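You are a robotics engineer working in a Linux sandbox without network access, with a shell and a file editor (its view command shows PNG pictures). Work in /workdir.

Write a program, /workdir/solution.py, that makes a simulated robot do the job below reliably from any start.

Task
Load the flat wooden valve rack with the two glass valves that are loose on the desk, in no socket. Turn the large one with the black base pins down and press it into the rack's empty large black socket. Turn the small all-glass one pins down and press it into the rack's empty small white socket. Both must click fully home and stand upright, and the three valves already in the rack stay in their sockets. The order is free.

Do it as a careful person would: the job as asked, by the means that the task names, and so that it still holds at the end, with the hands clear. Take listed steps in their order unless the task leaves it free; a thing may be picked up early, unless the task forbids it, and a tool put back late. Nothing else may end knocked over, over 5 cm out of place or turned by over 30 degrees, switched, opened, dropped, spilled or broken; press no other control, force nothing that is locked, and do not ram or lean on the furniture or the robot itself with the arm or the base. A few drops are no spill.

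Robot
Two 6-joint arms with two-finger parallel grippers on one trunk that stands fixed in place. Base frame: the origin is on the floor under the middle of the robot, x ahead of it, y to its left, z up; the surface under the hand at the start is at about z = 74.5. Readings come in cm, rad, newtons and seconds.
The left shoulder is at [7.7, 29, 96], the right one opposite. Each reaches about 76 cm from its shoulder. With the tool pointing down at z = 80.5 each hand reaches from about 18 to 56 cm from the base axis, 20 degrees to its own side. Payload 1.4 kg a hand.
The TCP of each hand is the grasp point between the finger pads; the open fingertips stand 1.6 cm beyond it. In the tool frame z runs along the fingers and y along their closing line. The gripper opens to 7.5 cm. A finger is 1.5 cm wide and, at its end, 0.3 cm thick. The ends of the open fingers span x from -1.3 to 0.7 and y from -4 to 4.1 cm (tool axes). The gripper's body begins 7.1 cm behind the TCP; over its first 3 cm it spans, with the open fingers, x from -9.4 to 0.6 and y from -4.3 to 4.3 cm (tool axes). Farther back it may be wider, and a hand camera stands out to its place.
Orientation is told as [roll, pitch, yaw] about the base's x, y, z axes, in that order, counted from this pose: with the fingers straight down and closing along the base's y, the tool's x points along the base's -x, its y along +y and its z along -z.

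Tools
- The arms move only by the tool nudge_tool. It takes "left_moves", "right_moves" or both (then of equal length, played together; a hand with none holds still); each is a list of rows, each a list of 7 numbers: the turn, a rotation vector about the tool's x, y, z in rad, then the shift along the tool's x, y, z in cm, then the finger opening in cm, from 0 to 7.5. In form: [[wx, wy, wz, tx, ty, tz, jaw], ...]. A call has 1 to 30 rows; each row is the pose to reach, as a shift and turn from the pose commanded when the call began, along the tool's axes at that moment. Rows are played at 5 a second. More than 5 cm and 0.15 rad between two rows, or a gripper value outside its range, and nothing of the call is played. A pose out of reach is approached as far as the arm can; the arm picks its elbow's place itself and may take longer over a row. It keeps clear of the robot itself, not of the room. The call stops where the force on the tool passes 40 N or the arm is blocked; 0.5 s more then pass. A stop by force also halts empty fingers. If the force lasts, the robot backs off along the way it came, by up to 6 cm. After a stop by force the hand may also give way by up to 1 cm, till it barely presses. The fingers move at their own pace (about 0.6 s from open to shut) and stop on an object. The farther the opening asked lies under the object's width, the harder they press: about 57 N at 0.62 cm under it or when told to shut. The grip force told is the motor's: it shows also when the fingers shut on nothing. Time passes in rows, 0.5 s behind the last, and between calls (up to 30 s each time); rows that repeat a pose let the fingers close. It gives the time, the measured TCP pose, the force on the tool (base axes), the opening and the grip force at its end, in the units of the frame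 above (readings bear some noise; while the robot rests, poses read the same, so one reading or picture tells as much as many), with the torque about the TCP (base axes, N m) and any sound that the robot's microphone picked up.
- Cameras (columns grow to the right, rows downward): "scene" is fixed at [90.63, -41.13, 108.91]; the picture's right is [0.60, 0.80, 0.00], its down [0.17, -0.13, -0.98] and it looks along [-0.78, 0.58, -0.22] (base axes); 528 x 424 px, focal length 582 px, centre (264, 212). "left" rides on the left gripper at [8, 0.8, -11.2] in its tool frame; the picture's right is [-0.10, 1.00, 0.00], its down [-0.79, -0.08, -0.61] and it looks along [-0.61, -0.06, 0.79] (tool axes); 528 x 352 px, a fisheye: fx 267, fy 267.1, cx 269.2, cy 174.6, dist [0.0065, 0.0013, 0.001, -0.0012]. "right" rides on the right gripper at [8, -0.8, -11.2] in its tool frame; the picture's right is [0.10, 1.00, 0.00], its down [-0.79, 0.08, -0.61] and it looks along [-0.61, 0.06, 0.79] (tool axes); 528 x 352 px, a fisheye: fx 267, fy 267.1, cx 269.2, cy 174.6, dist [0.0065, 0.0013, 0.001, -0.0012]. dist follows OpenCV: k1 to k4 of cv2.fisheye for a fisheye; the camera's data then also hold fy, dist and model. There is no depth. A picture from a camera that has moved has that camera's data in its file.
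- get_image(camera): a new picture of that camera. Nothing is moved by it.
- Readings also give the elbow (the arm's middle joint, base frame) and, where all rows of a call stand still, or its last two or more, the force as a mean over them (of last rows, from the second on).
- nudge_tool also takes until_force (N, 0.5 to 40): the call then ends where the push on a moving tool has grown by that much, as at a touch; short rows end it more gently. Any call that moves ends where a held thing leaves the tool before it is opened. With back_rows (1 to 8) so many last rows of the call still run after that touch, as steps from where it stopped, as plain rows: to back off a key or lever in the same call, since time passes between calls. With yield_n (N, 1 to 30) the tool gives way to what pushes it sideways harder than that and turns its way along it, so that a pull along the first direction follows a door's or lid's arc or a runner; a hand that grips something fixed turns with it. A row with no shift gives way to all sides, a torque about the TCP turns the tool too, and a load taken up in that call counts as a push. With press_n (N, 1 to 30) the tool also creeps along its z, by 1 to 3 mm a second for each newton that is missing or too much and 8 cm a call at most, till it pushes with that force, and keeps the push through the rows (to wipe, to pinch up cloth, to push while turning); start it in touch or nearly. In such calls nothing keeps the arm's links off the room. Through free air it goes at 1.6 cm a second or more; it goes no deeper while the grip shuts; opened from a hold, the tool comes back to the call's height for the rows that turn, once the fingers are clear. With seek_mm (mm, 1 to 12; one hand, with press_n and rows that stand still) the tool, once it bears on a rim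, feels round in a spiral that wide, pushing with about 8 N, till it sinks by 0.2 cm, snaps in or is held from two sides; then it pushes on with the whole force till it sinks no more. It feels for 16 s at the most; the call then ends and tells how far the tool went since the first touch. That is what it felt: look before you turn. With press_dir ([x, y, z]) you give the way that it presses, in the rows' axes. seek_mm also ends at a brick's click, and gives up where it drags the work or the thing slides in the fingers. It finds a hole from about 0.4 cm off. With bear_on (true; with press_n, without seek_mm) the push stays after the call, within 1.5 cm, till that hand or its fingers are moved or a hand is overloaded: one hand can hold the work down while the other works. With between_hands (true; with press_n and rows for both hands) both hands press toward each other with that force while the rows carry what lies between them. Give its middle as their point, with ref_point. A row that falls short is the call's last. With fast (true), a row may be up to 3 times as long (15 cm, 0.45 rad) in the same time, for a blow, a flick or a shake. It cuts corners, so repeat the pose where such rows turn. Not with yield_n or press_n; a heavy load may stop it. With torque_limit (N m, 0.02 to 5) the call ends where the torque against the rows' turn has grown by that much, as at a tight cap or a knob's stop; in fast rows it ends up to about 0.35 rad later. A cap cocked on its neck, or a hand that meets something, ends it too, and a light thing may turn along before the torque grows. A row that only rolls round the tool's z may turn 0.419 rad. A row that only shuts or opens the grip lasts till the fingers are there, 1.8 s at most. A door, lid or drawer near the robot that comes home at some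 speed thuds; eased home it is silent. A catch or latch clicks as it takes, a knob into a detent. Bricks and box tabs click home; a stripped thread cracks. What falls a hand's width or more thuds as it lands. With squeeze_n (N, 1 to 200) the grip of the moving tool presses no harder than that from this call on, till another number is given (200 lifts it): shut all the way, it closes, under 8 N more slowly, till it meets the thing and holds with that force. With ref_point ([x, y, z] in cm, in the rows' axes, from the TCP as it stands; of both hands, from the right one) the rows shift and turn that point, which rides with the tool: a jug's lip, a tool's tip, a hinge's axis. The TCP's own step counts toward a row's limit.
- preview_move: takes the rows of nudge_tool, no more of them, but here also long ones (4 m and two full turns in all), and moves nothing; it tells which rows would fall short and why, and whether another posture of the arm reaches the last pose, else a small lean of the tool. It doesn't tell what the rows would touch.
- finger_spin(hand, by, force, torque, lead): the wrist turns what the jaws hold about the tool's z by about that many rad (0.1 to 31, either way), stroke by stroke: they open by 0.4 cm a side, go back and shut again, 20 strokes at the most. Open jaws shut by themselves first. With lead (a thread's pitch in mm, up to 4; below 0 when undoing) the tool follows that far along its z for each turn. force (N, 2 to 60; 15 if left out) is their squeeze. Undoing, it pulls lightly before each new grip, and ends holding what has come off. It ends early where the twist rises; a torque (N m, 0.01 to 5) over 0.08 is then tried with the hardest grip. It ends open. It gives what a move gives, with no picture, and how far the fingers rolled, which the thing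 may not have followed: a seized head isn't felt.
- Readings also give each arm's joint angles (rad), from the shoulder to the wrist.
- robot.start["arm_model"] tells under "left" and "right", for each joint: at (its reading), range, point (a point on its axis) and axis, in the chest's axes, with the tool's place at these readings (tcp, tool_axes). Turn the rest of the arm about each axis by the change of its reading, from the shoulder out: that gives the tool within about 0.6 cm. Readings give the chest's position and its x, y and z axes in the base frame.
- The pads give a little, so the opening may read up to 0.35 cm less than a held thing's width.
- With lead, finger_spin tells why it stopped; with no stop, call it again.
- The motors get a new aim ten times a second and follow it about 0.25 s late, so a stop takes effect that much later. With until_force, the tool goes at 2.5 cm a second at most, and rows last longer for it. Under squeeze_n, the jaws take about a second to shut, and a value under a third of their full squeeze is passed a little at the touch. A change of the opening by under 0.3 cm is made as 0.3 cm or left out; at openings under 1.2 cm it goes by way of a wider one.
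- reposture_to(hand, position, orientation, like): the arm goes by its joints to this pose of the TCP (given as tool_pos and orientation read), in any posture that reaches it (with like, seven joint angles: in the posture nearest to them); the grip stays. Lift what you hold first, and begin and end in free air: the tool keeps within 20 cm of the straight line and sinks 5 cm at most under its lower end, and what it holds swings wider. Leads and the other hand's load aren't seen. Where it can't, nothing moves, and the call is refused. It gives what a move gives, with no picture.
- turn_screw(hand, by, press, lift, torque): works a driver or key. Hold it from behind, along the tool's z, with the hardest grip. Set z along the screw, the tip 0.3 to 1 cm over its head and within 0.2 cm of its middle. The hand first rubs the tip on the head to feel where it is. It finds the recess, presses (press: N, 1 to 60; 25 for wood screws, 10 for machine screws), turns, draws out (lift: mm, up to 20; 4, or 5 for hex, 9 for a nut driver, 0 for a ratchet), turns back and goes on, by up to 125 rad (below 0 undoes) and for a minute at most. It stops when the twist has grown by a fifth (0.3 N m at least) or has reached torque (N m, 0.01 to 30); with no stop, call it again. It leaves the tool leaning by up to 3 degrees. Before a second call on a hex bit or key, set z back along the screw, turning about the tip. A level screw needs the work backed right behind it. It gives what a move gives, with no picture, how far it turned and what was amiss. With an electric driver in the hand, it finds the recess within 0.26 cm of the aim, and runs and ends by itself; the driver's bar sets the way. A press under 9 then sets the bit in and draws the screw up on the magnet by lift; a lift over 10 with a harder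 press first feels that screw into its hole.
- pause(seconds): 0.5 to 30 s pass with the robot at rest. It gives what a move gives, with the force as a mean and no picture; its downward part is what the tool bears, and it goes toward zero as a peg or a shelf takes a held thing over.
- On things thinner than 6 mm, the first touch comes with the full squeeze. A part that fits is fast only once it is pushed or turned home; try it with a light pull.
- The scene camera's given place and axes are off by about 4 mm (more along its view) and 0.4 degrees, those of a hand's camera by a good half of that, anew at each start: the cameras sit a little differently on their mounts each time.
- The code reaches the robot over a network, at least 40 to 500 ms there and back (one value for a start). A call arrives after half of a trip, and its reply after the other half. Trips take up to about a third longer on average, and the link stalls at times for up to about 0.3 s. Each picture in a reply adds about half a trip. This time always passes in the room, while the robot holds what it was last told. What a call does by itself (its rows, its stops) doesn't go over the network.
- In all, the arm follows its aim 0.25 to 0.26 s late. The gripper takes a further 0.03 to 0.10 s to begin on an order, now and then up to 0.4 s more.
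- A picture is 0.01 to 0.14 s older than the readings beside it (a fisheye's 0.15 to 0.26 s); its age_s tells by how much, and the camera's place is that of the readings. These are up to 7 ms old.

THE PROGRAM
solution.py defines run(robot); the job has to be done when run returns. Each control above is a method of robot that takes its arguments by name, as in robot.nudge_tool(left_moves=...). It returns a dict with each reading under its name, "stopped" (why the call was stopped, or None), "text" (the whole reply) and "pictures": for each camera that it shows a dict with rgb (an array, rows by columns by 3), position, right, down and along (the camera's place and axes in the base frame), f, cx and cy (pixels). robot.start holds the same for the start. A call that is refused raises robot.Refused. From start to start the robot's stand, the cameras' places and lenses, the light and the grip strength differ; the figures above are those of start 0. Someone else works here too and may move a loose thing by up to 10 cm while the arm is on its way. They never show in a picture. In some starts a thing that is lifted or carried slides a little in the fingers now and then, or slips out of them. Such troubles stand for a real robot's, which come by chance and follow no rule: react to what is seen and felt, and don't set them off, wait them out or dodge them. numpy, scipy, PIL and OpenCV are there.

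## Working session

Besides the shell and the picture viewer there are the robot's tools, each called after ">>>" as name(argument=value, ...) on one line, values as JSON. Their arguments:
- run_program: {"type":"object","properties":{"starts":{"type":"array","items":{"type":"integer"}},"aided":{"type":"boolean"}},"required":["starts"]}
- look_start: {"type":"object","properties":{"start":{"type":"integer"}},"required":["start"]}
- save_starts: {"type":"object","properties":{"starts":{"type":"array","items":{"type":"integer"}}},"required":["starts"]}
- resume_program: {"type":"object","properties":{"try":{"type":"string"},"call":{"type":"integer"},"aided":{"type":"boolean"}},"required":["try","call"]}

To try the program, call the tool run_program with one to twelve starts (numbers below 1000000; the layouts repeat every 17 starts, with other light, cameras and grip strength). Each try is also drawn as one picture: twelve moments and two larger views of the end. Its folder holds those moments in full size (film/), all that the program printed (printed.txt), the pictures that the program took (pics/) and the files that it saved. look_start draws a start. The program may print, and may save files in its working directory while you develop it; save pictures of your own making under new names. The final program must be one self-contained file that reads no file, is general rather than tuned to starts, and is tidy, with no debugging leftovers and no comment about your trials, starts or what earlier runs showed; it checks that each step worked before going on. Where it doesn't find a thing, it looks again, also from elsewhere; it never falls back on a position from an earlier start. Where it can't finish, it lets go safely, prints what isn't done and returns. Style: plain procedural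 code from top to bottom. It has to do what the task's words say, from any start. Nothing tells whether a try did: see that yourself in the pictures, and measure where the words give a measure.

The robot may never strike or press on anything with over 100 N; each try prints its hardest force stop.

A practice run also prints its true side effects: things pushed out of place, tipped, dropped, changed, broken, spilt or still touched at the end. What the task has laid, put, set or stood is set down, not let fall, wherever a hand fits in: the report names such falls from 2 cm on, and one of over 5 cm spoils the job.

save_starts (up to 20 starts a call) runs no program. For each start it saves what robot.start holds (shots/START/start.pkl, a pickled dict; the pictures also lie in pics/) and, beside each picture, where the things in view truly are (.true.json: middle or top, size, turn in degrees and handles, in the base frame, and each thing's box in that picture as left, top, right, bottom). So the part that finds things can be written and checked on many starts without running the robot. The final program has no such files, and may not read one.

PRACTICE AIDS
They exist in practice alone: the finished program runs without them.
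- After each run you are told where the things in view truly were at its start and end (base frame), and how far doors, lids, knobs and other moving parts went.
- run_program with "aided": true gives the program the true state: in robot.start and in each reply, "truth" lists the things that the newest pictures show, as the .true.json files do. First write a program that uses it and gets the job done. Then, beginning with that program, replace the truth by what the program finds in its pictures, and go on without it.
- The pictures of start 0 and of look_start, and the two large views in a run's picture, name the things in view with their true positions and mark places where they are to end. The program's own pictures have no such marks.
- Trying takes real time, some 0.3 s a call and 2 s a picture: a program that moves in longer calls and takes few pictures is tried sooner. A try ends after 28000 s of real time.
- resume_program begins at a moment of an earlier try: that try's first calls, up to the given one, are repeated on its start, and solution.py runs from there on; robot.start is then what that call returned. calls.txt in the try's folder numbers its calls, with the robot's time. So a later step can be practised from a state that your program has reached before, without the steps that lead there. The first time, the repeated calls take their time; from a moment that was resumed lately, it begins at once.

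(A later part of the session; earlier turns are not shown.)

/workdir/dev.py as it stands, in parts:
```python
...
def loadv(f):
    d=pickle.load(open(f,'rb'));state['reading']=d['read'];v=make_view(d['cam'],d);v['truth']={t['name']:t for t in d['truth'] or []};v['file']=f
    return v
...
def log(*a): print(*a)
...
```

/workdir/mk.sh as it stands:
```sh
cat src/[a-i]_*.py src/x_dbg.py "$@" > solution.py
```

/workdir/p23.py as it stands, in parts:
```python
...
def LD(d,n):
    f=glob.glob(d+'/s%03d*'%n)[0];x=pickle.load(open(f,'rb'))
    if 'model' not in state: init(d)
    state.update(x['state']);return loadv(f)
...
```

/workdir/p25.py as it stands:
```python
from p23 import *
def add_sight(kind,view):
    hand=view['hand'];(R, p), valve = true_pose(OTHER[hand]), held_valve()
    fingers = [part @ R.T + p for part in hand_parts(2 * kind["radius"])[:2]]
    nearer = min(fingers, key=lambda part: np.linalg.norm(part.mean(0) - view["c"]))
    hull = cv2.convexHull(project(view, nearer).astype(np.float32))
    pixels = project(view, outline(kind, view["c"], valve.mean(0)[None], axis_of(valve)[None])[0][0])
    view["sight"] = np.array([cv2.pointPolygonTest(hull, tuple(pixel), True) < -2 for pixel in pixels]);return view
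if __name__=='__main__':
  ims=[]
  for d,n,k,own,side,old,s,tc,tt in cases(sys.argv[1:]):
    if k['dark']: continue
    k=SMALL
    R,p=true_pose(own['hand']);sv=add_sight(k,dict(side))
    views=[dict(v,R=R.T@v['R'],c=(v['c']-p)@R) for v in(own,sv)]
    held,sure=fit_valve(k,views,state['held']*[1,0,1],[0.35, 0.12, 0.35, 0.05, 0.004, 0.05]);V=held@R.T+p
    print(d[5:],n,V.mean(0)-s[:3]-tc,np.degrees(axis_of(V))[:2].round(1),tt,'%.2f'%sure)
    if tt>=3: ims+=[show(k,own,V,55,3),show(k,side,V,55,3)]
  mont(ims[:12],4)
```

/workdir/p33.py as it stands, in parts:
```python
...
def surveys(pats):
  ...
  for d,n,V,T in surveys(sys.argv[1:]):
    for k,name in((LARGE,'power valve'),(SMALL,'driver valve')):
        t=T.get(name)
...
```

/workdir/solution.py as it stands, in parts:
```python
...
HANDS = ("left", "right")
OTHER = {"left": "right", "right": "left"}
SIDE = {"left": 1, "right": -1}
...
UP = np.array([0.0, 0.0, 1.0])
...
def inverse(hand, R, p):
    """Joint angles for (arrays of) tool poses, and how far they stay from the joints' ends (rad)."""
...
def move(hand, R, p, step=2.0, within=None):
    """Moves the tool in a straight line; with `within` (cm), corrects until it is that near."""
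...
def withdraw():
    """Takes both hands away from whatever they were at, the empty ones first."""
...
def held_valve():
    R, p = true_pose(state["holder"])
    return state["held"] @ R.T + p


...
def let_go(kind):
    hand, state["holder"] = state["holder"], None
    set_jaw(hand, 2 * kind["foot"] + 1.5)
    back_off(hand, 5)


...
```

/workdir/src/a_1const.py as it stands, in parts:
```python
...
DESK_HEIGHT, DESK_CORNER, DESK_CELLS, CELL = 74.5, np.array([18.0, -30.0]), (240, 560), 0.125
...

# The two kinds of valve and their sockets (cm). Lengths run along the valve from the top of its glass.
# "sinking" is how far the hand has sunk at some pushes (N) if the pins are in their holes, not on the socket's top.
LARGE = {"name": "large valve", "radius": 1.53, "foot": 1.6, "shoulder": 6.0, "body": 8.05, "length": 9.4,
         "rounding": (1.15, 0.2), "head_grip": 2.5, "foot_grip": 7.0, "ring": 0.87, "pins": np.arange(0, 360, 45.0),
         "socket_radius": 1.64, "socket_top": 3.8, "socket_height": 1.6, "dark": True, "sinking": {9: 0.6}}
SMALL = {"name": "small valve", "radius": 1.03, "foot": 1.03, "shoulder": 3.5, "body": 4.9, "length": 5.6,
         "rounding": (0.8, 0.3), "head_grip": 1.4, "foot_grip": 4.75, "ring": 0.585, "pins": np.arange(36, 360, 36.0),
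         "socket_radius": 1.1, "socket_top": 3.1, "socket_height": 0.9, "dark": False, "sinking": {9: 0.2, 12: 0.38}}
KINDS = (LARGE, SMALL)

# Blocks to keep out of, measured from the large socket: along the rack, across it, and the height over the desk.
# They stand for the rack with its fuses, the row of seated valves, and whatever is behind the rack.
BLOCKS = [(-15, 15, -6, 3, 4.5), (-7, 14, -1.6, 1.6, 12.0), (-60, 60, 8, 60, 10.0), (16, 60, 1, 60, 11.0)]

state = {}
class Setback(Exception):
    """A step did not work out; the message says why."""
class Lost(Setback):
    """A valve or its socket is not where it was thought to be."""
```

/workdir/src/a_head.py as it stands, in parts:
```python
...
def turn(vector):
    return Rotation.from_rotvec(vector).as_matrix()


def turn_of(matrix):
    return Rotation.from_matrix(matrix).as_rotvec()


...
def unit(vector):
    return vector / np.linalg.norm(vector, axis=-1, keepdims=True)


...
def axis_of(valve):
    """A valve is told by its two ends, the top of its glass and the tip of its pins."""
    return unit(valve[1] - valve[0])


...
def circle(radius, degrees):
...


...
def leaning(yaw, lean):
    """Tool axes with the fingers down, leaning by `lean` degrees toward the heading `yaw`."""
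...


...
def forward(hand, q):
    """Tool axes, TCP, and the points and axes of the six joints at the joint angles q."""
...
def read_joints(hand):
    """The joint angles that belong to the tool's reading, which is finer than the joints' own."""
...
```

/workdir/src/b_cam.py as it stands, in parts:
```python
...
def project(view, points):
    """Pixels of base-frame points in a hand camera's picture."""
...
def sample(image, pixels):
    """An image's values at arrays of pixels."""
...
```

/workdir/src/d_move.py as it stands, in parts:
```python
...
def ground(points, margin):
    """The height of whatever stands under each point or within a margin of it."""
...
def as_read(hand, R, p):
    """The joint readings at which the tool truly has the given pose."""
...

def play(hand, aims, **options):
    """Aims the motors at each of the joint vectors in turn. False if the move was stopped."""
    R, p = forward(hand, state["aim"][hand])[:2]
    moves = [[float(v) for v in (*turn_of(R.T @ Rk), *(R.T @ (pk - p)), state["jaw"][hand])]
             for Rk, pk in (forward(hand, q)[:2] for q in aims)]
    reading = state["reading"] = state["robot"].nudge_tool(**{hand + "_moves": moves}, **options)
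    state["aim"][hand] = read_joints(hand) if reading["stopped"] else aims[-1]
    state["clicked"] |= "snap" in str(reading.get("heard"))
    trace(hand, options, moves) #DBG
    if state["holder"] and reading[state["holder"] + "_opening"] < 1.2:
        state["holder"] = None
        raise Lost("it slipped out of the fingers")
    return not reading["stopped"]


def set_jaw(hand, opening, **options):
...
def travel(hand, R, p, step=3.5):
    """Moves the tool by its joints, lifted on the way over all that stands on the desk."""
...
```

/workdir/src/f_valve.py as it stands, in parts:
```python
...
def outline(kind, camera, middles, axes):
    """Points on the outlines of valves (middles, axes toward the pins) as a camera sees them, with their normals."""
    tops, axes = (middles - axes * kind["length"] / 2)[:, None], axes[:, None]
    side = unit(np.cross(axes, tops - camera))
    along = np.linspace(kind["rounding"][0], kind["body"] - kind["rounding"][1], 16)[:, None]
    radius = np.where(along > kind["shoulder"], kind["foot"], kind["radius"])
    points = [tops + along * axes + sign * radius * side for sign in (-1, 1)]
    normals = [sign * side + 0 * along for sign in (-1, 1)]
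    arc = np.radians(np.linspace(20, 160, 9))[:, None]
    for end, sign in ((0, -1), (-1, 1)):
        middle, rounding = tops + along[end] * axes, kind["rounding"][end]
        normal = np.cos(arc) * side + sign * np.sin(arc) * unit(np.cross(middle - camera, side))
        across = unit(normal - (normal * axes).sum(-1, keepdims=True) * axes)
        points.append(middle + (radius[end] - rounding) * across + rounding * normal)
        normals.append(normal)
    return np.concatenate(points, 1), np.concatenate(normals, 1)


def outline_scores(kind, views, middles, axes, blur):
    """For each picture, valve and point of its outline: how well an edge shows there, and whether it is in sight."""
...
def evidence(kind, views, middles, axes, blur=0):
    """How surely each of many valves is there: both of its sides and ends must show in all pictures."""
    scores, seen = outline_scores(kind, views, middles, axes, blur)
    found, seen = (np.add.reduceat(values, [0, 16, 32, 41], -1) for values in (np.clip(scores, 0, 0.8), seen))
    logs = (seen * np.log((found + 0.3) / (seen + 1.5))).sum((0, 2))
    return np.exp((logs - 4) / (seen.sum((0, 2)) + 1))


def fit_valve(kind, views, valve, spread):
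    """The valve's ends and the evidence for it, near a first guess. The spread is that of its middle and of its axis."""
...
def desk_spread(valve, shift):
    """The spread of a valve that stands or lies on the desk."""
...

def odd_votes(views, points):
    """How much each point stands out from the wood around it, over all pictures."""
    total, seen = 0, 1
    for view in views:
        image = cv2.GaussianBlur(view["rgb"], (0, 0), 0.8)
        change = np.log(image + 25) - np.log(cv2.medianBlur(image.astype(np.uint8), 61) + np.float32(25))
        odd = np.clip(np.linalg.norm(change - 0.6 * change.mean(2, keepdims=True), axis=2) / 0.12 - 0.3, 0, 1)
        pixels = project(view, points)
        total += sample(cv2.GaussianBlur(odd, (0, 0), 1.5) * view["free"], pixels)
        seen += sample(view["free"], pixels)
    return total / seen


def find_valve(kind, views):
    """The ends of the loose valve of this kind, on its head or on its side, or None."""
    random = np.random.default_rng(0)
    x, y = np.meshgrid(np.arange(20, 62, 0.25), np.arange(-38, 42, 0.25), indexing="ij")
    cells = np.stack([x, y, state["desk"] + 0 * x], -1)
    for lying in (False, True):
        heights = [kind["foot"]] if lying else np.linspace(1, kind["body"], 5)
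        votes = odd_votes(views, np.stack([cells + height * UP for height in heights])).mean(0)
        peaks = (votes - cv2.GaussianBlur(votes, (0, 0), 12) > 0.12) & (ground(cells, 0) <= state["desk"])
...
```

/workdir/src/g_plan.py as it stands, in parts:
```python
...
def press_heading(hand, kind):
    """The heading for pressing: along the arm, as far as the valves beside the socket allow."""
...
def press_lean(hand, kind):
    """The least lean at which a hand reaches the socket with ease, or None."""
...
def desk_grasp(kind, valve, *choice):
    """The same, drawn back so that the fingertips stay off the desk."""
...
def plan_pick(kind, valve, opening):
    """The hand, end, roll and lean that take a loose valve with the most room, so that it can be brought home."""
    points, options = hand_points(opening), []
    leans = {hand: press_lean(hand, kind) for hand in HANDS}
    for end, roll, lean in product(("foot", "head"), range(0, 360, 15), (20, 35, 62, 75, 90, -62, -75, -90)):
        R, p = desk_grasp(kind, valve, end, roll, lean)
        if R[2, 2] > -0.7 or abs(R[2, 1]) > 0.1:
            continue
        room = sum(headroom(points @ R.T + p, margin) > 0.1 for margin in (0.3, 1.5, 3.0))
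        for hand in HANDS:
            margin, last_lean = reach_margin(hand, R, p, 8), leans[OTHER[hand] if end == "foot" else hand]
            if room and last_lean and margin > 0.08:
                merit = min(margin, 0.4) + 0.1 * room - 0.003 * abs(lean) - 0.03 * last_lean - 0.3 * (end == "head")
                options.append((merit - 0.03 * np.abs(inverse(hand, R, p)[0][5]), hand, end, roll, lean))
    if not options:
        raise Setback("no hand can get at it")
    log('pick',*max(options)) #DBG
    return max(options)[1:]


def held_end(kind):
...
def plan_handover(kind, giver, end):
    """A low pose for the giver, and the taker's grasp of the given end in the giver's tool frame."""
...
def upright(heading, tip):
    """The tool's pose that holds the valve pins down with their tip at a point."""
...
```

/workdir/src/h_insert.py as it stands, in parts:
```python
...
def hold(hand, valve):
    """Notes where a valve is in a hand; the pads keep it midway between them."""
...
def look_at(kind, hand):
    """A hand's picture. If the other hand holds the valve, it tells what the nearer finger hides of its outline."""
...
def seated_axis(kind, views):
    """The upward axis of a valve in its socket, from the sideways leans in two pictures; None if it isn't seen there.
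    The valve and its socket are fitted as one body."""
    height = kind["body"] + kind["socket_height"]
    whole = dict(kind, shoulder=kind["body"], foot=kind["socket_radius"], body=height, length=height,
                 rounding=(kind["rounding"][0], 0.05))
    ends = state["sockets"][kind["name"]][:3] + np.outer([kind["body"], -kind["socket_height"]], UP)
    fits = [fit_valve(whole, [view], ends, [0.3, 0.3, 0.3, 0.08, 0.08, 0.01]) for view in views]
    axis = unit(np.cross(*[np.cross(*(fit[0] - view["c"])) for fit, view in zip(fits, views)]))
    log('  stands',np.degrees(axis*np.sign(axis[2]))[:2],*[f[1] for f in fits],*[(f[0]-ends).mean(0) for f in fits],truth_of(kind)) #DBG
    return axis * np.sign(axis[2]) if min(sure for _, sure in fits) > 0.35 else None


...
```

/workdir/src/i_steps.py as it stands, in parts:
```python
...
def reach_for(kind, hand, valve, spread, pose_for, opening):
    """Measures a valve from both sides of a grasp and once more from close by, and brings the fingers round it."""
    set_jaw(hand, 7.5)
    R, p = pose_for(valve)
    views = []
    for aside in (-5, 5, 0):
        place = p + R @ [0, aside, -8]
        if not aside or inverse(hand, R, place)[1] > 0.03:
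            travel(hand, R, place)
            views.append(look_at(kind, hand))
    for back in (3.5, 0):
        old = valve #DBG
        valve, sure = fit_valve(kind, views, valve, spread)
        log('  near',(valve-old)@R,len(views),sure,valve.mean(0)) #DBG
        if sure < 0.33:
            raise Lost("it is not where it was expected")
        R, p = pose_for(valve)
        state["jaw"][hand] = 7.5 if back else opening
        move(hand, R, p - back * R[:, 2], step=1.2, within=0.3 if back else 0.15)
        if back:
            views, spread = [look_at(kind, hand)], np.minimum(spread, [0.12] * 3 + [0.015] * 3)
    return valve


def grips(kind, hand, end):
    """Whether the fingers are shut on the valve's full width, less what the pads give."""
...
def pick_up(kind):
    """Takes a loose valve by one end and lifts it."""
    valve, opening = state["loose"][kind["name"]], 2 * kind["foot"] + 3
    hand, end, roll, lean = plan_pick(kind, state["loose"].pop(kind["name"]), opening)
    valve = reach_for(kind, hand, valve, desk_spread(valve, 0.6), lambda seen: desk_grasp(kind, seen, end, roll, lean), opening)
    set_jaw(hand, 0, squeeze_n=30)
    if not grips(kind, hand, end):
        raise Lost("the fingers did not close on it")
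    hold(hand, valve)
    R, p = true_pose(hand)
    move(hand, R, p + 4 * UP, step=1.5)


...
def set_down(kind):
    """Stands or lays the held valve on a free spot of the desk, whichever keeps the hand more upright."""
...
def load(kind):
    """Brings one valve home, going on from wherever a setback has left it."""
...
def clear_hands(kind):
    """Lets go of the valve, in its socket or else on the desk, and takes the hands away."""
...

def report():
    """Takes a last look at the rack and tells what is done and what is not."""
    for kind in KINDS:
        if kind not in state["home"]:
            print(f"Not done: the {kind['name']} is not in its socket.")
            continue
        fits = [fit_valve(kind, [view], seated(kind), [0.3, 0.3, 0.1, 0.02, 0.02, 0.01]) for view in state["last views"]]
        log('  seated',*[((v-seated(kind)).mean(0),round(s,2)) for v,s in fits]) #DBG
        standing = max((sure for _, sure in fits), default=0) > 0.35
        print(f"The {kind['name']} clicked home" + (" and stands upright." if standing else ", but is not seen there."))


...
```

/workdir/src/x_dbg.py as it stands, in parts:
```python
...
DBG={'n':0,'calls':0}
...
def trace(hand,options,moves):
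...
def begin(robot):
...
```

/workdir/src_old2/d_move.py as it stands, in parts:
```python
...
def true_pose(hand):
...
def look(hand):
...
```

```bash
cd /workdir; python - <<'EOF'
def sub(f,a,b):
    s=open('src/'+f).read();assert s.count(a)==1,(f,a,s.count(a));open('src/'+f,'w').write(s.replace(a,b))
s=open('src/a_1const.py').read()
i,j=s.index('# The two kinds of valve'),s.index('KINDS =')
s=s[:i]+'''# The two kinds of valve and their sockets (cm). Lengths run along the valve from the top of its glass.
# "collar" is the place and radius of a ring that shows well: the edge of the black base, or the lower mica disc.
# "sinking" is how far the hand has sunk at some pushes (N) if the pins are in their holes, not on the socket's top.
LARGE = {"name": "large valve", "radius": 1.53, "foot": 1.6, "collar": (6.0, 1.58), "body": 8.05, "length": 9.4,
         "rounding": (1.15, 0.2), "head_grip": 2.5, "foot_grip": 7.0, "dark_end": (6.2, 8.0), "sinking": {9: 0.6},
         "ring": 0.87, "pins": np.arange(0, 360, 45.0), "socket_radius": 1.64, "socket_top": 3.8,
         "socket_height": 1.6, "dark": True}
SMALL = {"name": "small valve", "radius": 1.03, "foot": 1.03, "collar": (3.75, 0.93), "body": 4.9, "length": 5.6,
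         "rounding": (0.8, 0.3), "head_grip": 1.4, "foot_grip": 4.75, "dark_end": (0.1, 1.1),
         "sinking": {9: 0.2, 12: 0.38}, "ring": 0.585, "pins": np.arange(36, 360, 36.0), "socket_radius": 1.1,
         "socket_top": 3.1, "socket_height": 0.9, "dark": False}
'''+s[j:]
open('src/a_1const.py','w').write(s)
sub('f_valve.py','along > kind["shoulder"]','along > kind["collar"][0]')
sub('f_valve.py','''        normals.append(normal)
    return''','''        normals.append(normal)
    outward = np.cos(arc) * side + np.sin(arc) * np.cross(axes, side)
    points.append(tops + kind["collar"][0] * axes + kind["collar"][1] * outward)
    normals.append(unit(np.cross(np.cross(axes, outward), camera - points[-1])))
    return''')
sub('h_insert.py','''    whole = dict(kind, shoulder=kind["body"], foot=kind["socket_radius"], body=height, length=height,
                 rounding=(kind["rounding"][0], 0.05))''','''    whole = dict(kind, collar=(kind["body"], kind["socket_radius"]), foot=kind["socket_radius"], body=height,
                 length=height, rounding=(kind["rounding"][0], 0.05))''')
s=open('src/f_valve.py').read()
s=s[:s.index('def odd_votes')]+'''def against_wood(views, points):
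    """How odd, how grey and how dark each point looks beside the wood around it, over all pictures."""
    total, seen = 0, 0.5
    for view in views:
        if "against wood" not in view:
            image = cv2.GaussianBlur(view["rgb"], (0, 0), 0.8)
            change = np.log(image + 25) - np.log(cv2.medianBlur(image.astype(np.uint8), 61) + np.float32(25))
            odd = np.linalg.norm(change - 0.6 * change.mean(2, keepdims=True), axis=2) / 0.12 - 0.3
            view["against wood"] = np.dstack([cv2.GaussianBlur(np.clip(odd, 0, 1), (0, 0), 1.5),
                                              np.clip(change[..., 2] - change[..., 0], -0.1, 0.4), -change.mean(2)])
        pixels = project(view, points)
        free = sample(view["free"], pixels)[..., None]
        total, seen = total + free * sample(view["against wood"], pixels), seen + free
    return np.moveaxis(total / seen, -1, 0).astype(np.float32)


def standing_guesses(kind, views, cells, open_desk):
    """Middles, axes and scores of valves that may stand on their heads."""
    odd = against_wood(views, np.stack([cells + height * UP for height in np.linspace(1, kind["body"], 5)]))[0].mean(0)
    peaks = (odd - cv2.GaussianBlur(odd, (0, 0), 12) > 0.12) & open_desk
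    middles = cells[cv2.dilate(peaks.astype(np.uint8), np.ones((5, 5))) > 0] + kind["length"] / 2 * UP
    axes = np.tile(UP, (len(middles), 1))
    return middles, axes, evidence(kind, views, middles, axes, 1.5) if len(middles) else np.zeros(0)


def lying_guesses(kind, views, cells, open_desk):
    """The same for lying valves, which show as a grey bar with one dark end and bare wood all round."""
    _, grey, dark = against_wood(views, cells + kind["foot"] * UP)
    axes, scores = circle(1, np.arange(0, 360, 10.0)), []
    offsets = np.stack([*np.indices((57, 57)) - 28, np.zeros((57, 57))], -1) * (cells[1, 0, 0] - cells[0, 0, 0])
    for axis in axes:
        along, across = offsets @ axis + kind["length"] / 2, np.abs(offsets @ np.cross(axis, UP)) - kind["foot"]
        outside = np.maximum(np.abs(along - kind["length"] / 2) - kind["length"] / 2, across)
        core, around = (along > 0) & (along < kind["body"]) & (across < -0.2), (outside > 0.3) & (outside < 1.5)
        end = core & (along > kind["dark_end"][0]) & (along < kind["dark_end"][1])
        scores.append(cv2.filter2D(grey, -1, core / core.sum() - 2 * around / around.sum())
                      + np.minimum(0.4 * cv2.filter2D(dark, -1, end / end.sum() - core / core.sum()), 0.2))
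    scores = np.array(scores)[:, open_desk]
    good = scores.max(0) > 0.25
    return cells[open_desk][good] + kind["foot"] * UP, axes[scores.argmax(0)[good]], scores.max(0)[good]


def find_valve(kind, views):
    """The ends of the loose valve of this kind, on its head or on its side, or None."""
    x, y = np.meshgrid(np.arange(20, 62, 0.25), np.arange(-38, 42, 0.25), indexing="ij")
    cells = np.stack([x, y, state["desk"] + 0 * x], -1)
    for guess in (standing_guesses, lying_guesses):
        middles, axes, scores = guess(kind, views, cells, ground(cells, 0) <= state["desk"])
        for _ in range(min(4, len(scores))):
            k = scores.argmax()
            valve = middles[k] + np.outer([-0.5, 0.5], axes[k]) * kind["length"]
            valve, sure = fit_valve(kind, views, valve, desk_spread(valve, 0.4))
            log('find',kind['name'],guess is lying_guesses,len(scores),valve.mean(0),axis_of(valve),scores[k],sure) #DBG
            if sure > 0.45:
                return valve
            scores[np.linalg.norm(middles - middles[k], axis=1) < 1.5] = -1
    return None


'''
open('src/f_valve.py','w').write(s)
EOF
cat > p40.py <<'EOF'
from p33 import surveys
from p23 import *
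import dev
src=open('src/f_valve.py').read();exec(src[src.index('def find_valve'):].replace('sure > 0.45','sure > 9').replace('min(4,','min(3,'),dev.__dict__)
seen=set()
for d,n,V,T in surveys(sys.argv[1:]):
    key=tuple((d,round(T[nm]['centre'][0]),round(T[nm]['centre'][1])) for nm in('power valve','driver valve') if nm in T)
    if key in seen: continue
    seen.add(key);print(d,n,[(T[nm]['centre'],T[nm]['tilt'],T[nm]['yaw']) for nm in('power valve','driver valve') if nm in T])
    for k in KINDS: dev.find_valve(k,V)
EOF
python p40.py 030 | sed 's/  */ /g; s/\(0\.[0-9][0-9]\)[0-9]*/\1/g;s/ valve//' | cut -c1-110 | grep -v "False.* 0.[012][0-9]$"
```

```text
runs/030_start14 19 [([32.8, 5.6, 76.1], 91, -72.0), ([38.0, -7.0, 77.3], 180, -90.0)]
find large True 194 [32.19 5.37 76.1 ] [-0.95 -0.32 0.01] 0.53 0.63
find large True 194 [55.64 10.15 76.28] [-0.99 -0.12 0.01] 0.31 0.25
find large True 194 [32.18 5.37 76.1 ] [-0.95 -0.32 0. ] 0.30 0.61
find small False 8887 [37.49 -7.07 77.53] [0. 0. 1.] 0.52 0.53
find small True 68 [34.43 6.25 76. ] [0.9 0.43 0. ] 0.33 0.46
find small True 68 [33.78 6.5 75.9 ] [-0.94 -0.35 0. ] 0.26 0.34
find small True 68 [54.5 10.02 75.71] [ 1. -0.08 -0. ] 0.26 0.25
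runs/030_start14 113 [([32.8, 5.6, 76.1], 91, -72.0), ([33.5, -5.6, 75.5], 90, -115.0)]
find large True 174 [32.23 5.95 76.11] [-0.94 -0.33 0. ] 0.49 0.59
find large True 174 [55.27 15.47 76.37] [-0.97 0.26 0. ] 0.29 0.22
find large True 174 [55.81 21.71 76.17] [-0.8 0.6 0.01] 0.27 0.23
find small True 117 [33.04 -4.97 75.65] [-0.9 0.43 0. ] 0.37 0.39
find small True 117 [34.21 6.79 75.93] [0.96 0.27 0. ] 0.34 0.43
find small True 117 [54.57 21.68 75.78] [ 0.75 -0.66 -0.01] 0.31 0.25
runs/030_start14 165 [([32.8, 5.6, 76.1], 91, -72.0), ([35.0, 0.0, 75.5], 90, -107.0)]
find large True 234 [32.26 5.43 76.09] [-0.95 -0.32 0.01] 0.55 0.61
find large True 234 [55.71 10.04 76.29] [-1. -0.04 0.01] 0.31 0.25
find large True 234 [32.27 5.43 76.1 ] [-0.95 -0.32 0.01] 0.30 0.61
find small True 108 [34.4 -0.05 75.61] [-0.96 0.29 -0. ] 0.47 0.38
find small True 108 [34.38 6.3 76.1 ] [ 0.92 0.38 -0. ] 0.34 0.46
find small True 108 [33.92 6.6 75.89] [-0.95 -0.31 0. ] 0.27 0.33
runs/030_start15 19 [([33.0, 5.1, 76.1], 91, -59.0), ([38.0, -7.0, 77.3], 180, -90.0)]
find large True 331 [32.49 6.51 76.14] [-0.82 -0.57 0.01] 0.53 0.61
find large True 331 [62.1 -6.17 76.23] [ 0.02 1. -0. ] 0.37 0.37
find large True 331 [62.05 -6. 76.27] [-0.01 1. 0. ] 0.33 0.37
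find small False 8792 [38.35 -5.23 77.51] [-0. 0. 1.] 0.50 0.51
find small True 169 [61.92 -7.33 75.73] [ 0.07 -1. 0. ] 0.38 0.28
find small True 169 [34.45 7.88 76.17] [0.83 0.56 0. ] 0.35 0.50
find small True 169 [61.95 -5.6 75.61] [ 0.04 -1. 0. ] 0.32 0.25
runs/030_start15 50 [([53.0, 10.0, 81.7], 0, -50.0), ([34.2, -7.6, 75.5], 90, -76.0)]
find large True 111 [61.89 -5.39 76.22] [-0.03 1. -0. ] 0.36 0.37
find large True 111 [ 62.19 -14.61 76.43] [ 0.1 -0.99 0. ] 0.31 0.38
find large True 111 [61.84 -5.31 76.24] [-0.03 1. -0. ] 0.29 0.36
find small True 89 [61.7 -6.6 75.75] [ 0.1 -1. 0. ] 0.35 0.33
find small True 89 [34.57 -5.46 75.6 ] [-0.96 -0.29 -0. ] 0.35 0.41
find small True 89 [61.74 -5.01 75.67] [ 0. -1. 0.] 0.27 0.27
runs/030_start16 19 [([32.5, 5.9, 76.1], 91, -70.0), ([38.0, -7.0, 77.3], 180, -90.0)]
find large True 193 [32.24 5.85 76.29] [-0.93 -0.36 0.01] 0.52 0.57
find large True 193 [55.91 10.11 76.52] [-1. -0.07 0.01] 0.31 0.24
find large True 193 [32.25 5.85 76.29] [-0.93 -0.36 0.01] 0.28 0.57
find small False 8646 [37.84 -6.9 77.67] [-0. 0. 1.] 0.46 0.48
find small True 88 [34.32 6.69 76.34] [0.93 0.37 0. ] 0.35 0.51
find small True 88 [33.87 6.55 76.36] [-0.92 -0.38 0. ] 0.28 0.39
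find small True 88 [54.98 10.38 75.9 ] [ 1. -0.09 -0. ] 0.27 0.24
runs/030_start16 127 [([32.5, 5.9, 76.1], 91, -70.0), ([34.0, -7.7, 75.5], 90, -78.0)]
find large True 247 [32.19 6.05 76.31] [-0.93 -0.36 0.01] 0.52 0.57
find large True 247 [55.58 9. 76.59] [-0.92 0.4 0.01] 0.29 0.26
find large True 247 [ 53.36 -28.04 76.49] [-0.03 1. 0. ] 0.29 0.29
find small True 186 [33.68 -7.32 75.74] [-0.98 -0.22 0. ] 0.36 0.36
find small True 186 [34.47 6.8 76.2 ] [ 0.93 0.37 -0. ] 0.36 0.46
find small True 186 [55.14 9.84 75.74] [ 0.96 -0.28 -0. ] 0.30 0.23
```

```bash
cd /workdir; python - <<'EOF'
def sub(f,a,b):
    s=open('src/'+f).read();assert s.count(a)==1,(f,a,s.count(a));open('src/'+f,'w').write(s.replace(a,b))
sub('f_valve.py','''    """How surely each of many valves is there: both of its sides and ends must show in all pictures."""
    scores, seen = outline_scores(kind, views, middles, axes, blur)
    found, seen = (np.add.reduceat(values, [0, 16, 32, 41], -1) for values in (np.clip(scores, 0, 0.8), seen))
    logs = (seen * np.log((found + 0.3) / (seen + 1.5))).sum((0, 2))
    return np.exp((logs - 4) / (seen.sum((0, 2)) + 1))''','''    """How surely each of many valves is there: both sides, the head, and the foot or collar must show in all pictures."""
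    scores, seen = outline_scores(kind, views, middles, axes, blur)
    found, seen = (np.add.reduceat(values, [0, 16, 32, 41, 50], -1) for values in (np.clip(scores, 0, 0.8), seen))
    shares = (found + 0.3) / (seen + 1.5)
    shares[..., 3] = shares[..., 3:].max(-1)
    logs = (seen * np.log(shares))[..., :4].sum((0, 2))
    return np.exp((logs - 4) / (seen[..., :4].sum((0, 2)) + 1))''')
sub('f_valve.py','''def against_wood(views, points):
    """How odd, how grey and how dark each point looks beside the wood around it, over all pictures."""
    total, seen = 0, 0.5''','''def against_wood(views, points, steep):
    """How odd, how grey and how dark each point looks beside the wood around it, over all pictures.
    The higher `steep` is, the more the pictures from straight above count."""
    total, seen = 0, 0.5 ** steep''')
sub('f_valve.py','''        free = sample(view["free"], pixels)[..., None]
        total, seen = total + free * sample(view["against wood"], pixels), seen + free''','''        weight = (sample(view["free"], pixels) * unit(view["c"] - points)[..., 2] ** steep)[..., None]
        total, seen = total + weight * sample(view["against wood"], pixels), seen + weight''')
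sub('f_valve.py','''    odd = against_wood(views, np.stack([cells + height * UP for height in np.linspace(1, kind["body"], 5)]))[0].mean(0)
''','''    columns = np.stack([cells + height * UP for height in np.linspace(1, kind["body"], 5)])
    odd = against_wood(views, columns, 0)[0].mean(0)
''')
sub('f_valve.py','cells + kind["foot"] * UP)\n','cells + kind["foot"] * UP, 6)\n')
sub('f_valve.py','ground(cells, 0) <=','ground(cells, 1.0) <=')
sub('a_1const.py','(-15, 15, -6, 3, 4.5)','(-15, 15, -6, 8, 4.5)')
EOF
python p40.py 030 | sed 's/  */ /g; s/\(0\.[0-9][0-9]\)[0-9]*/\1/g;s/ valve//' | cut -c1-110 | grep -v "False.* 0.[012][0-9]$" | grep -v "large True.*\[32"
```

```text
runs/030_start14 19 [([32.8, 5.6, 76.1], 91, -72.0), ([38.0, -7.0, 77.3], 180, -90.0)]
find large True 162 [ 52.99 -29.18 76.41] [ 0.02 -1. 0. ] 0.28 0.35
find small False 6954 [37.49 -7.07 77.53] [0. 0. 1.] 0.52 0.52
find small False 6954 [ 51.52 -22.95 77.44] [-0. -0. 1.] 0.26 0.30
find small True 187 [34.39 6.25 75.99] [0.9 0.43 0. ] 0.41 0.47
find small True 187 [33.77 6.48 75.91] [-0.93 -0.36 0. ] 0.34 0.44
find small True 187 [ 53.09 -27.4 75.67] [-0.01 1. 0. ] 0.33 0.28
runs/030_start14 113 [([32.8, 5.6, 76.1], 91, -72.0), ([33.5, -5.6, 75.5], 90, -115.0)]
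find large False 4545 [61.54 -5.54 79.26] [-0. 0. 1.] 0.25 0.31
find large True 140 [27.88 4.43 76.2 ] [ 0.95 0.32 -0. ] 0.27 0.25
find small True 185 [33.04 -4.97 75.65] [-0.9 0.43 0. ] 0.45 0.51
find small True 185 [34.21 6.79 75.93] [0.96 0.27 0. ] 0.38 0.46
find small True 185 [ 52.29 -28.56 75.71] [-0.25 0.97 0. ] 0.31 0.36
runs/030_start14 165 [([32.8, 5.6, 76.1], 91, -72.0), ([35.0, 0.0, 75.5], 90, -107.0)]
find large True 237 [30.6 4.81 76.24] [-0.96 -0.29 0. ] 0.32 0.41
find small True 243 [34.4 -0.05 75.61] [-0.96 0.29 -0. ] 0.49 0.47
find small True 243 [34.44 5.81 75.67] [ 0.94 0.33 -0. ] 0.44 0.40
find small True 243 [33.93 6.58 75.91] [-0.95 -0.32 0. ] 0.36 0.42
runs/030_start15 19 [([33.0, 5.1, 76.1], 91, -59.0), ([38.0, -7.0, 77.3], 180, -90.0)]
find large True 316 [62.03 -6.11 76.28] [ 0.02 1. -0. ] 0.32 0.39
find large True 316 [62.16 -8.78 76.24] [ 0.07 -1. 0. ] 0.32 0.41
find small False 7010 [38.35 -5.23 77.51] [-0. 0. 1.] 0.50 0.50
find small False 7010 [61.56 -3.47 77.47] [0. 0. 1.] 0.30 0.30
find small False 7010 [ 53.43 -20.32 77.54] [-0. -0. 1.] 0.27 0.32
find small True 259 [34.49 7.83 76.06] [0.84 0.54 0. ] 0.41 0.46
find small True 259 [ 55.07 -23.93 75.75] [-0.14 0.99 0. ] 0.38 0.29
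find small True 259 [ 55.23 -26.61 75.76] [ 0.15 -0.99 -0. ] 0.36 0.33
runs/030_start15 50 [([53.0, 10.0, 81.7], 0, -50.0), ([34.2, -7.6, 75.5], 90, -76.0)]
find large False 4187 [62.06 -2.4 79.36] [-0. -0. 1.] 0.23 0.31
find large True 72 [ 62.27 -15.1 76.41] [ 0.11 -0.99 -0. ] 0.31 0.43
find large True 72 [ 55.05 -25.11 76.4 ] [-0. 1. 0.] 0.27 0.36
find large True 72 [48.63 40.75 76.36] [ 0.92 0.39 -0. ] 0.26 0.27
find small True 99 [34.54 -5.45 75.59] [-0.96 -0.28 -0. ] 0.44 0.49
find small True 99 [ 55.54 -25.97 75.58] [ 0.28 -0.96 -0. ] 0.29 0.28
find small True 99 [ 62.16 -16.1 75.82] [-0.07 1. 0. ] 0.27 0.46
runs/030_start16 19 [([32.5, 5.9, 76.1], 91, -70.0), ([38.0, -7.0, 77.3], 180, -90.0)]
find large True 170 [ 53.31 -29.05 76.62] [ 0. -1. 0.] 0.29 0.36
find small False 6822 [37.84 -6.9 77.67] [-0. 0. 1.] 0.47 0.47
find small True 198 [34.31 6.69 76.36] [0.93 0.37 0. ] 0.43 0.54
find small True 198 [ 53.29 -27.5 75.91] [-0.04 1. 0. ] 0.36 0.29
find small True 198 [30.4 4.58 76.13] [ 0.92 0.38 -0. ] 0.35 0.39
runs/030_start16 127 [([32.5, 5.9, 76.1], 91, -70.0), ([34.0, -7.7, 75.5], 90, -78.0)]
find large True 202 [ 53.36 -28.04 76.49] [-0.03 1. 0. ] 0.31 0.36
find large True 202 [ 53.38 -28.9 76.5 ] [ 0.05 -1. -0. ] 0.30 0.37
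find small False 6796 [61.11 -6.5 77.62] [0. 0. 1.] 0.27 0.31
find small True 179 [33.68 -7.32 75.74] [-0.98 -0.22 0. ] 0.41 0.43
find small True 179 [34.47 6.8 76.2 ] [ 0.93 0.37 -0. ] 0.39 0.47
find small True 179 [ 52.99 -28.76 76.02] [-0.1 1. 0. ] 0.34 0.36
```

```bash
cd /workdir; python - <<'EOF'
def sub(f,a,b):
    s=open('src/'+f).read();assert s.count(a)==1,(f,a,s.count(a));open('src/'+f,'w').write(s.replace(a,b))
sub('f_valve.py','if sure > 0.45:','if scores[k] + sure > 0.8:')
EOF
cat > p41.py <<'EOF'
from p23 import *
import dev
for d in sorted(sum([glob.glob('runs/%s*'%p) for p in sys.argv[1:]],[])):
    state.clear();LD(d,15);state['holder']=None;state['loose']={}
    V=[loadv(f) for f in sorted(glob.glob(d+'/s*survey*'))[:14]];out=[]
    dev.log=lambda *a:out.append('%s %.2f+%.2f'%(a[1][0],a[-2],a[-1]))
    for k in KINDS: find_valve(k,V)
    print(d[5:],*out)
EOF
python p41.py 028 029 032 & python p25.py 028 029 032 > /tmp/l.txt; wait; cat /tmp/l.txt
```

```text
028_start3 l 0.55+0.54 s 0.51+0.56
028_start4 l 0.58+0.57 s 0.54+0.56
028_start5 l 0.55+0.55 s 0.56+0.58
028_start6 l 0.55+0.57 s 0.54+0.59
028_start7 l 0.57+0.55 s 0.51+0.51
028_start8 l 0.57+0.57 s 0.55+0.63
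029_start10 l 0.59+0.56 s 0.55+0.51
029_start11 l 0.48+0.46 s 0.53+0.55
029_start12 l 0.56+0.53 s 0.49+0.52
029_start13 l 0.53+0.55 s 0.53+0.58
029_start3 l 0.54+0.53 s 0.51+0.56
029_start9 l 0.54+0.56 s 0.55+0.59
032_start0 l 0.56+0.53 s 0.53+0.56
032_start1 l 0.57+0.57 s 0.54+0.54
032_start2 l 0.57+0.58 s 0.54+0.58
028_start3 39 [-0.33 -0.19  0.15] [-1.9 -0.4] 5 0.47
028_start3 41 [-0.04  0.   -0.08] [-3.1 -1.3] 5 0.52
028_start4 43 [ 0.06  0.02 -0.14] [ 0.1 -0.1] 1 0.54
028_start5 35 [ 0.01 -0.   -0.24] [-0.9 -0.7] 2 0.50
028_start6 35 [-0.02  0.   -0.14] [-2.6 -1.3] 2 0.53
028_start7 51 [-0.05 -0.01 -0.12] [ 0.5 -0.3] 3 0.58
028_start8 35 [ 0.04 -0.01 -0.07] [-2.8 -1.5] 1 0.55
029_start10 41 [-0.03  0.04 -0.15] [-0.9  0.4] 2 0.54
029_start11 41 [-0.02  0.05 -0.09] [-6.6 -3.8] 8 0.47
029_start12 41 [-0.1  -0.04 -0.09] [ 1.2 -0.6] 1 0.50
029_start13 41 [-0.01  0.14 -0.07] [-2.6  1.4] 2 0.57
029_start13 43 [-0.06  0.08 -0.16] [ 0.2 -0.2] 1 0.51
029_start3 41 [-0.07 -0.05 -0.11] [1.  0.7] 3 0.55
029_start9 51 [-0.11 -0.07  0.05] [-2.  -0.9] 7 0.43
032_start0 25 [-0.11  0.01  0.02] [-7.6 -2.8] 9 0.54
032_start0 27 [-0.05 -0.02 -0.11] [-8.9 -4. ] 11 0.48
032_start0 29 [-0.03  0.01 -0.11] [-6.7 -2.3] 7 0.53
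032_start1 26 [-0.07  0.08 -0.11] [-3.  -6.1] 7 0.60
032_start2 26 [ 0.04 -0.01 -0.19] [1.9 3.7] 5 0.64
```

```bash
cd /workdir; python - <<'EOF'
def sub(f,a,b):
    s=open('src/'+f).read();assert s.count(a)==1,(f,a,s.count(a));open('src/'+f,'w').write(s.replace(a,b))
sub('d_move.py','''def play(hand, aims, **options):
    """Aims the motors at each of the joint vectors in turn. False if the move was stopped."""
    R, p = forward(hand, state["aim"][hand])[:2]
    moves = [[float(v) for v in (*turn_of(R.T @ Rk), *(R.T @ (pk - p)), state["jaw"][hand])]
             for Rk, pk in (forward(hand, q)[:2] for q in aims)]
    reading = state["reading"] = state["robot"].nudge_tool(**{hand + "_moves": moves}, **options)
    state["aim"][hand] = read_joints(hand) if reading["stopped"] else aims[-1]
    state["clicked"] |= "snap" in str(reading.get("heard"))
    trace(hand, options, moves) #DBG
''','''def rows_for(hand, aims):
    """The argument of nudge_tool or preview_move that aims the motors at each of the joint vectors in turn."""
    R, p = forward(hand, state["aim"][hand])[:2]
    return {hand + "_moves": [[float(v) for v in (*turn_of(R.T @ Rk), *(R.T @ (pk - p)), state["jaw"][hand])]
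                              for Rk, pk in (forward(hand, q)[:2] for q in aims)]}


def clear_of_robot(hand, R, p):
    """Whether a hand can come in along its fingers to a pose, and a little farther, without meeting the robot."""
    before, beyond = (as_read(hand, R, p + ahead * R[:, 2]) for ahead in (-8, 1))
    aims = [*np.linspace(state["aim"][hand], before, 9)[1:], beyond]
    return "fall short" not in state["robot"].preview_move(**rows_for(hand, aims))["text"]


def play(hand, aims, **options):
    """Plays one call's worth of aims. False if the move was stopped."""
    reading = state["reading"] = state["robot"].nudge_tool(**rows_for(hand, aims), **options)
    state["aim"][hand] = aims[-1]
    if reading["stopped"] or "out of reach" in reading["text"]:
        state["aim"][hand] = read_joints(hand) + (0 if reading["stopped"] else state["lead"][hand])
    state["clicked"] |= "snap" in str(reading.get("heard"))
    trace(hand, options, aims) #DBG
''')
sub('g_plan.py','''    if not options:
        raise Setback("no hand can get at it")
    log('pick',*max(options)) #DBG
    return max(options)[1:]
''','''    for _, hand, *choice in sorted(options, reverse=True)[:30]:
        if (hand, *choice) not in state["failed picks"] and clear_of_robot(hand, *desk_grasp(kind, valve, *choice)):
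            log('pick',_,hand,*choice) #DBG
            return (hand, *choice)
    raise Setback("no hand can get at it")
''')
sub('i_steps.py','''            views, spread = [look_at(kind, hand)], np.minimum(spread, [0.12] * 3 + [0.015] * 3)
''','''            views, spread = [look_at(kind, hand)], np.minimum(spread, [0.12] * 3 + [0.015] * 3)
        if np.linalg.norm(true_pose(hand)[1] + back * R[:, 2] - p) > 0.8:
            raise Setback("the fingers cannot get round it")
''')
sub('i_steps.py','''    hand, end, roll, lean = plan_pick(kind, state["loose"].pop(kind["name"]), opening)
    valve = reach_for(kind, hand, valve, desk_spread(valve, 0.6), lambda seen: desk_grasp(kind, seen, end, roll, lean), opening)
    set_jaw(hand, 0, squeeze_n=30)
    if not grips(kind, hand, end):
        raise Lost("the fingers did not close on it")
    hold(hand, valve)
''','''    hand, *choice = plan_pick(kind, state["loose"].pop(kind["name"]), opening)
    state["failed picks"].append((hand, *choice))
    valve = reach_for(kind, hand, valve, desk_spread(valve, 0.6), lambda seen: desk_grasp(kind, seen, *choice), opening)
    set_jaw(hand, 0, squeeze_n=30)
    if not grips(kind, hand, choice[0]):
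        raise Lost("the fingers did not close on it")
    state["failed picks"].clear()
    hold(hand, valve)
''')
s=open('src/i_steps.py').read()
i=s.index('def report():')
s=s[:i]+'''def last_views():
    """A picture of the rack from each hand, which then stays there, well above it."""
    middle, views = np.mean(list(state["sockets"].values()), 0), []
    for hand in HANDS:
        travel(hand, leaning(-30 * SIDE[hand], 25), np.array([middle[0] - 11, middle[1] + 13 * SIDE[hand], 93]))
        views.append(look(hand))
    return views


def report():
    """Takes a last look at the rack and tells what is done and what is not."""
    views = []
    try:
        views = last_views() if state["home"] and not state["holder"] else []
    except (Setback, state["robot"].Refused) as setback:
        print(f"No last look at the rack: {setback}.")
    for kind in KINDS:
        DBG['watch']='power valve' if kind is LARGE else 'driver valve' #DBG
        axis = seated_axis(kind, views) if views and kind in state["home"] else None
        if kind not in state["home"]:
            print(f"Not done: the {kind['name']} is not in its socket.")
        elif axis is None:
            print(f"The {kind['name']} clicked home, but is not seen in the last look.")
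        else:
            print(f"The {kind['name']} clicked home and stands {np.degrees(np.arccos(axis[2])):.0f} degrees off upright.")


def run(robot):
    state.update(robot=robot, reading=robot.start, model=robot.start["arm_model"], desk=DESK_HEIGHT,
                 chest=np.array(robot.start["chest position"]), sockets={}, loose={}, holder=None, clicked=False,
                 views=[], surveys=0, setbacks=0, home=[], failed_picks=[])
    state.update(errors={hand: np.zeros(18) for hand in HANDS}, lead={hand: np.zeros(6) for hand in HANDS},
                 aim={hand: read_joints(hand) for hand in HANDS}, jaw={hand: 7.5 for hand in HANDS}, goal={})
    begin(robot) #DBG
    for kind in KINDS:
        DBG['watch']='power valve' if kind is LARGE else 'driver valve';state['kind']=kind #DBG
        if not state["holder"]:
            load(kind)
            clear_hands(kind)
    report()


'''
s=s.replace('"failed picks"','"failed_picks"')
open('src/i_steps.py','w').write(s)
s=open('src/g_plan.py').read().replace('"failed picks"','"failed_picks"');open('src/g_plan.py','w').write(s)
s=open('src/f_valve.py').read().replace('"against wood"','"against_wood"');open('src/f_valve.py','w').write(s)
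EOF
cat > p42.py <<'EOF'
from p23 import *
import dev
dev.clear_of_robot=lambda *a:True;dev.log=lambda *a:0
for d in ('runs/029_start3','runs/029_start10'):
  state.clear();LD(d,15);state['failed_picks']=[];state['holder']=None;L0=dict(state['loose'])
  for k in KINDS:
    print(d,k['name'])
    c=np.array([38,(2 if k is LARGE else -12)+(10 if d[-1]=='0' else 0)])
    state['loose']={} if k is SMALL else {SMALL['name']:L0[SMALL['name']]}
    for dx in(-10,-6,0,4,7):
        row=[]
        for dy in(-10,-5,0,5,10):
            v=np.array([*(c+[dx,dy]),74.5+k['length']/2])+np.outer([-.5,.5],UP)*k['length']
            try: h,e,r,l=plan_pick(k,v,2*k['foot']+3);row.append('%s%s%3d/%d'%(h[0],e[0],r,l))
            except Setback: row.append('   ---  ')
        print(dx,*row,sep='\t')
EOF
python p42.py
```

```text
runs/029_start3 large valve
-10	rf 45/20	rf 45/20	rf 60/20	rf 60/20	rf 60/20
-6	rf 15/20	rf 45/20	rf 45/20	rf 60/20	rf 60/20
0	rf 75/20	rf 45/20	rf 45/20	rf 45/20	rf 60/20
4	rf 30/20	rf 30/20	rf 45/20	rf 45/20	rf 45/35
7	rf 30/20	rf 30/20	rf 15/20	rf 15/20	rf 30/35
runs/029_start3 small valve
-10	lf300/35	lf300/20	lf300/20	lf300/20	lf300/20
-6	lf300/35	lf300/20	lf300/20	lf300/20	lf315/20
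0	lf300/35	lf300/35	lf300/20	lf315/20	lf315/20
4	rf 15/20	lf300/35	lf315/35	lf315/20	lf315/20
7	rf 15/20	lf315/35	lf  0/35	lf  0/20	lf  0/20
runs/029_start10 large valve
-10	rf 60/20	rf 60/20	rf 60/20	rf 60/20	rf 60/35
-6	rf 30/20	rf 60/20	rf 60/20	rf 60/20	rf 60/35
0	rf 90/20	rf 45/20	rf 60/20	rf 60/35	rf 60/35
4	rf 45/20	rf 45/20	rf 45/35	rf 60/35	   ---  
7	rf 45/20	rf 15/20	rf 30/35	rf 30/35	   ---  
runs/029_start10 small valve
-10	rf 45/20	rf 45/20	rf 45/20	rf 60/20	rf 60/20
-6	rf 30/20	rf 45/20	rf 45/20	rf 45/20	rf 60/20
0	rf 30/20	rf 30/20	rf 45/20	rf 45/20	rf 45/20
4	rf 30/20	rf 30/20	rf 45/20	rf 45/20	rf 45/20
7	rf 30/20	rf 30/20	rf 30/20	rf  0/20	rf 45/20
```

```bash
cd /workdir; python - <<'EOF'
def sub(f,a,b):
    s=open('src/'+f).read();assert s.count(a)==1,(f,a,s.count(a));open('src/'+f,'w').write(s.replace(a,b))
sub('g_plan.py','''            if room and last_lean and margin > 0.08:
                merit = min(margin, 0.4) + 0.1 * room - 0.003 * abs(lean) - 0.03 * last_lean - 0.3 * (end == "head")
''','''            if room and margin > 0.08:
                merit = min(margin, 0.4) + 0.1 * room - 0.003 * abs(lean) - 0.03 * last_lean - 0.3 * (end == "head")
''')
sub('g_plan.py','leans = {hand: press_lean(hand, kind) for hand in HANDS}','leans = {hand: press_lean(hand, kind) or 90 for hand in HANDS}')
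sub('g_plan.py','''    """The hand, end, roll and lean that take a loose valve with the most room, so that it can be brought home."""''','''    """The hand, end, roll and lean that take a loose valve with the most room and bring it home most easily."""''')
sub('i_steps.py','''            if not state["holder"]:
                pick_up(kind)
''','''            if not state["holder"]:
                pick_up(kind)
            if not press_lean(state["holder"] if held_end(kind) == "head" else OTHER[state["holder"]], kind):
                set_down(kind)
                withdraw()
                pick_up(kind)
''')
EOF
cat > y_drop.py <<'EOF'

MODES=['move','drop','drop2','slide']
def mode(kind):
    x=int(abs(state['robot'].start['left_tool_pos'][0])*1000)+int(abs(state['robot'].start['right_tool_pos'][1])*100)
    rng=np.random.default_rng(x+7*kind['dark']);DBG.setdefault('rng',rng)
    return None if DBG.get('done'+kind['name']) else FORCE[(x+kind['dark'])%len(FORCE)]
def done(kind,*a): DBG['done'+kind['name']]=1;log('HOOK',*a)
_pick,_ho,_ins=pick_up,hand_over,insert
def pick_up(kind):
    if mode(kind)=='move':
        old=state['loose'][kind['name']].copy();_pick(kind);h=state['holder']
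        while True:
            d=circle(DBG['rng'].uniform(3,10),np.array(DBG['rng'].uniform(0,360)))
            if ground(old[:1]+d,4)[0]<=state['desk']: break
        R,p=true_pose(h);move(h,R,p+d);move(h,R,p+d-4*UP,step=.5,within=.15);let_go(kind);withdraw()
        done(kind,'moved',d);state['loose'][kind['name']]=old
    _pick(kind)
def slip(kind,R1,p1,lo,hi):
    h=state['holder'];q0,q1=inverse(h,*true_pose(h))[0],inverse(h,R1,p1)[0];s=DBG['rng'].uniform(lo,hi)
    travel(h,*forward(h,q0+s*(q1-q0))[:2]);done(kind,'drop',s,held_valve())
    set_jaw(h,5);set_jaw(h,0)
def corrupt(kind):
    a=axis_of(state['held']);r=DBG['rng'];T=turn([0,r.uniform(-.17,.17),0]);d=a*r.uniform(-.8,.8)
    state['held']=state['held']@T.T+d;log('HOOK slide',np.degrees(turn_of(T)),d)
def hand_over(kind):
    m=mode(kind)
    if m=='drop': slip(kind,*plan_handover(kind,state['holder'],'head')[:2],.2,1)
    if m=='slide': corrupt(kind)
    _ho(kind)
def insert(kind):
    m=mode(kind);h=state['holder']
    if m=='drop2':
        hd=press_heading(h,kind);R,p=upright(hd,state['sockets'][kind['name']][:3]);slip(kind,R,p+4*UP-circle(12,np.array(hd)),.2,1)
    if m=='slide': corrupt(kind);done(kind)
    _ins(kind)
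EOF
echo "FORCE=['move','slide']" > y_f.py; sh mk.sh y_drop.py y_f.py; python -m py_compile solution.py
```

```text
(no output)
```

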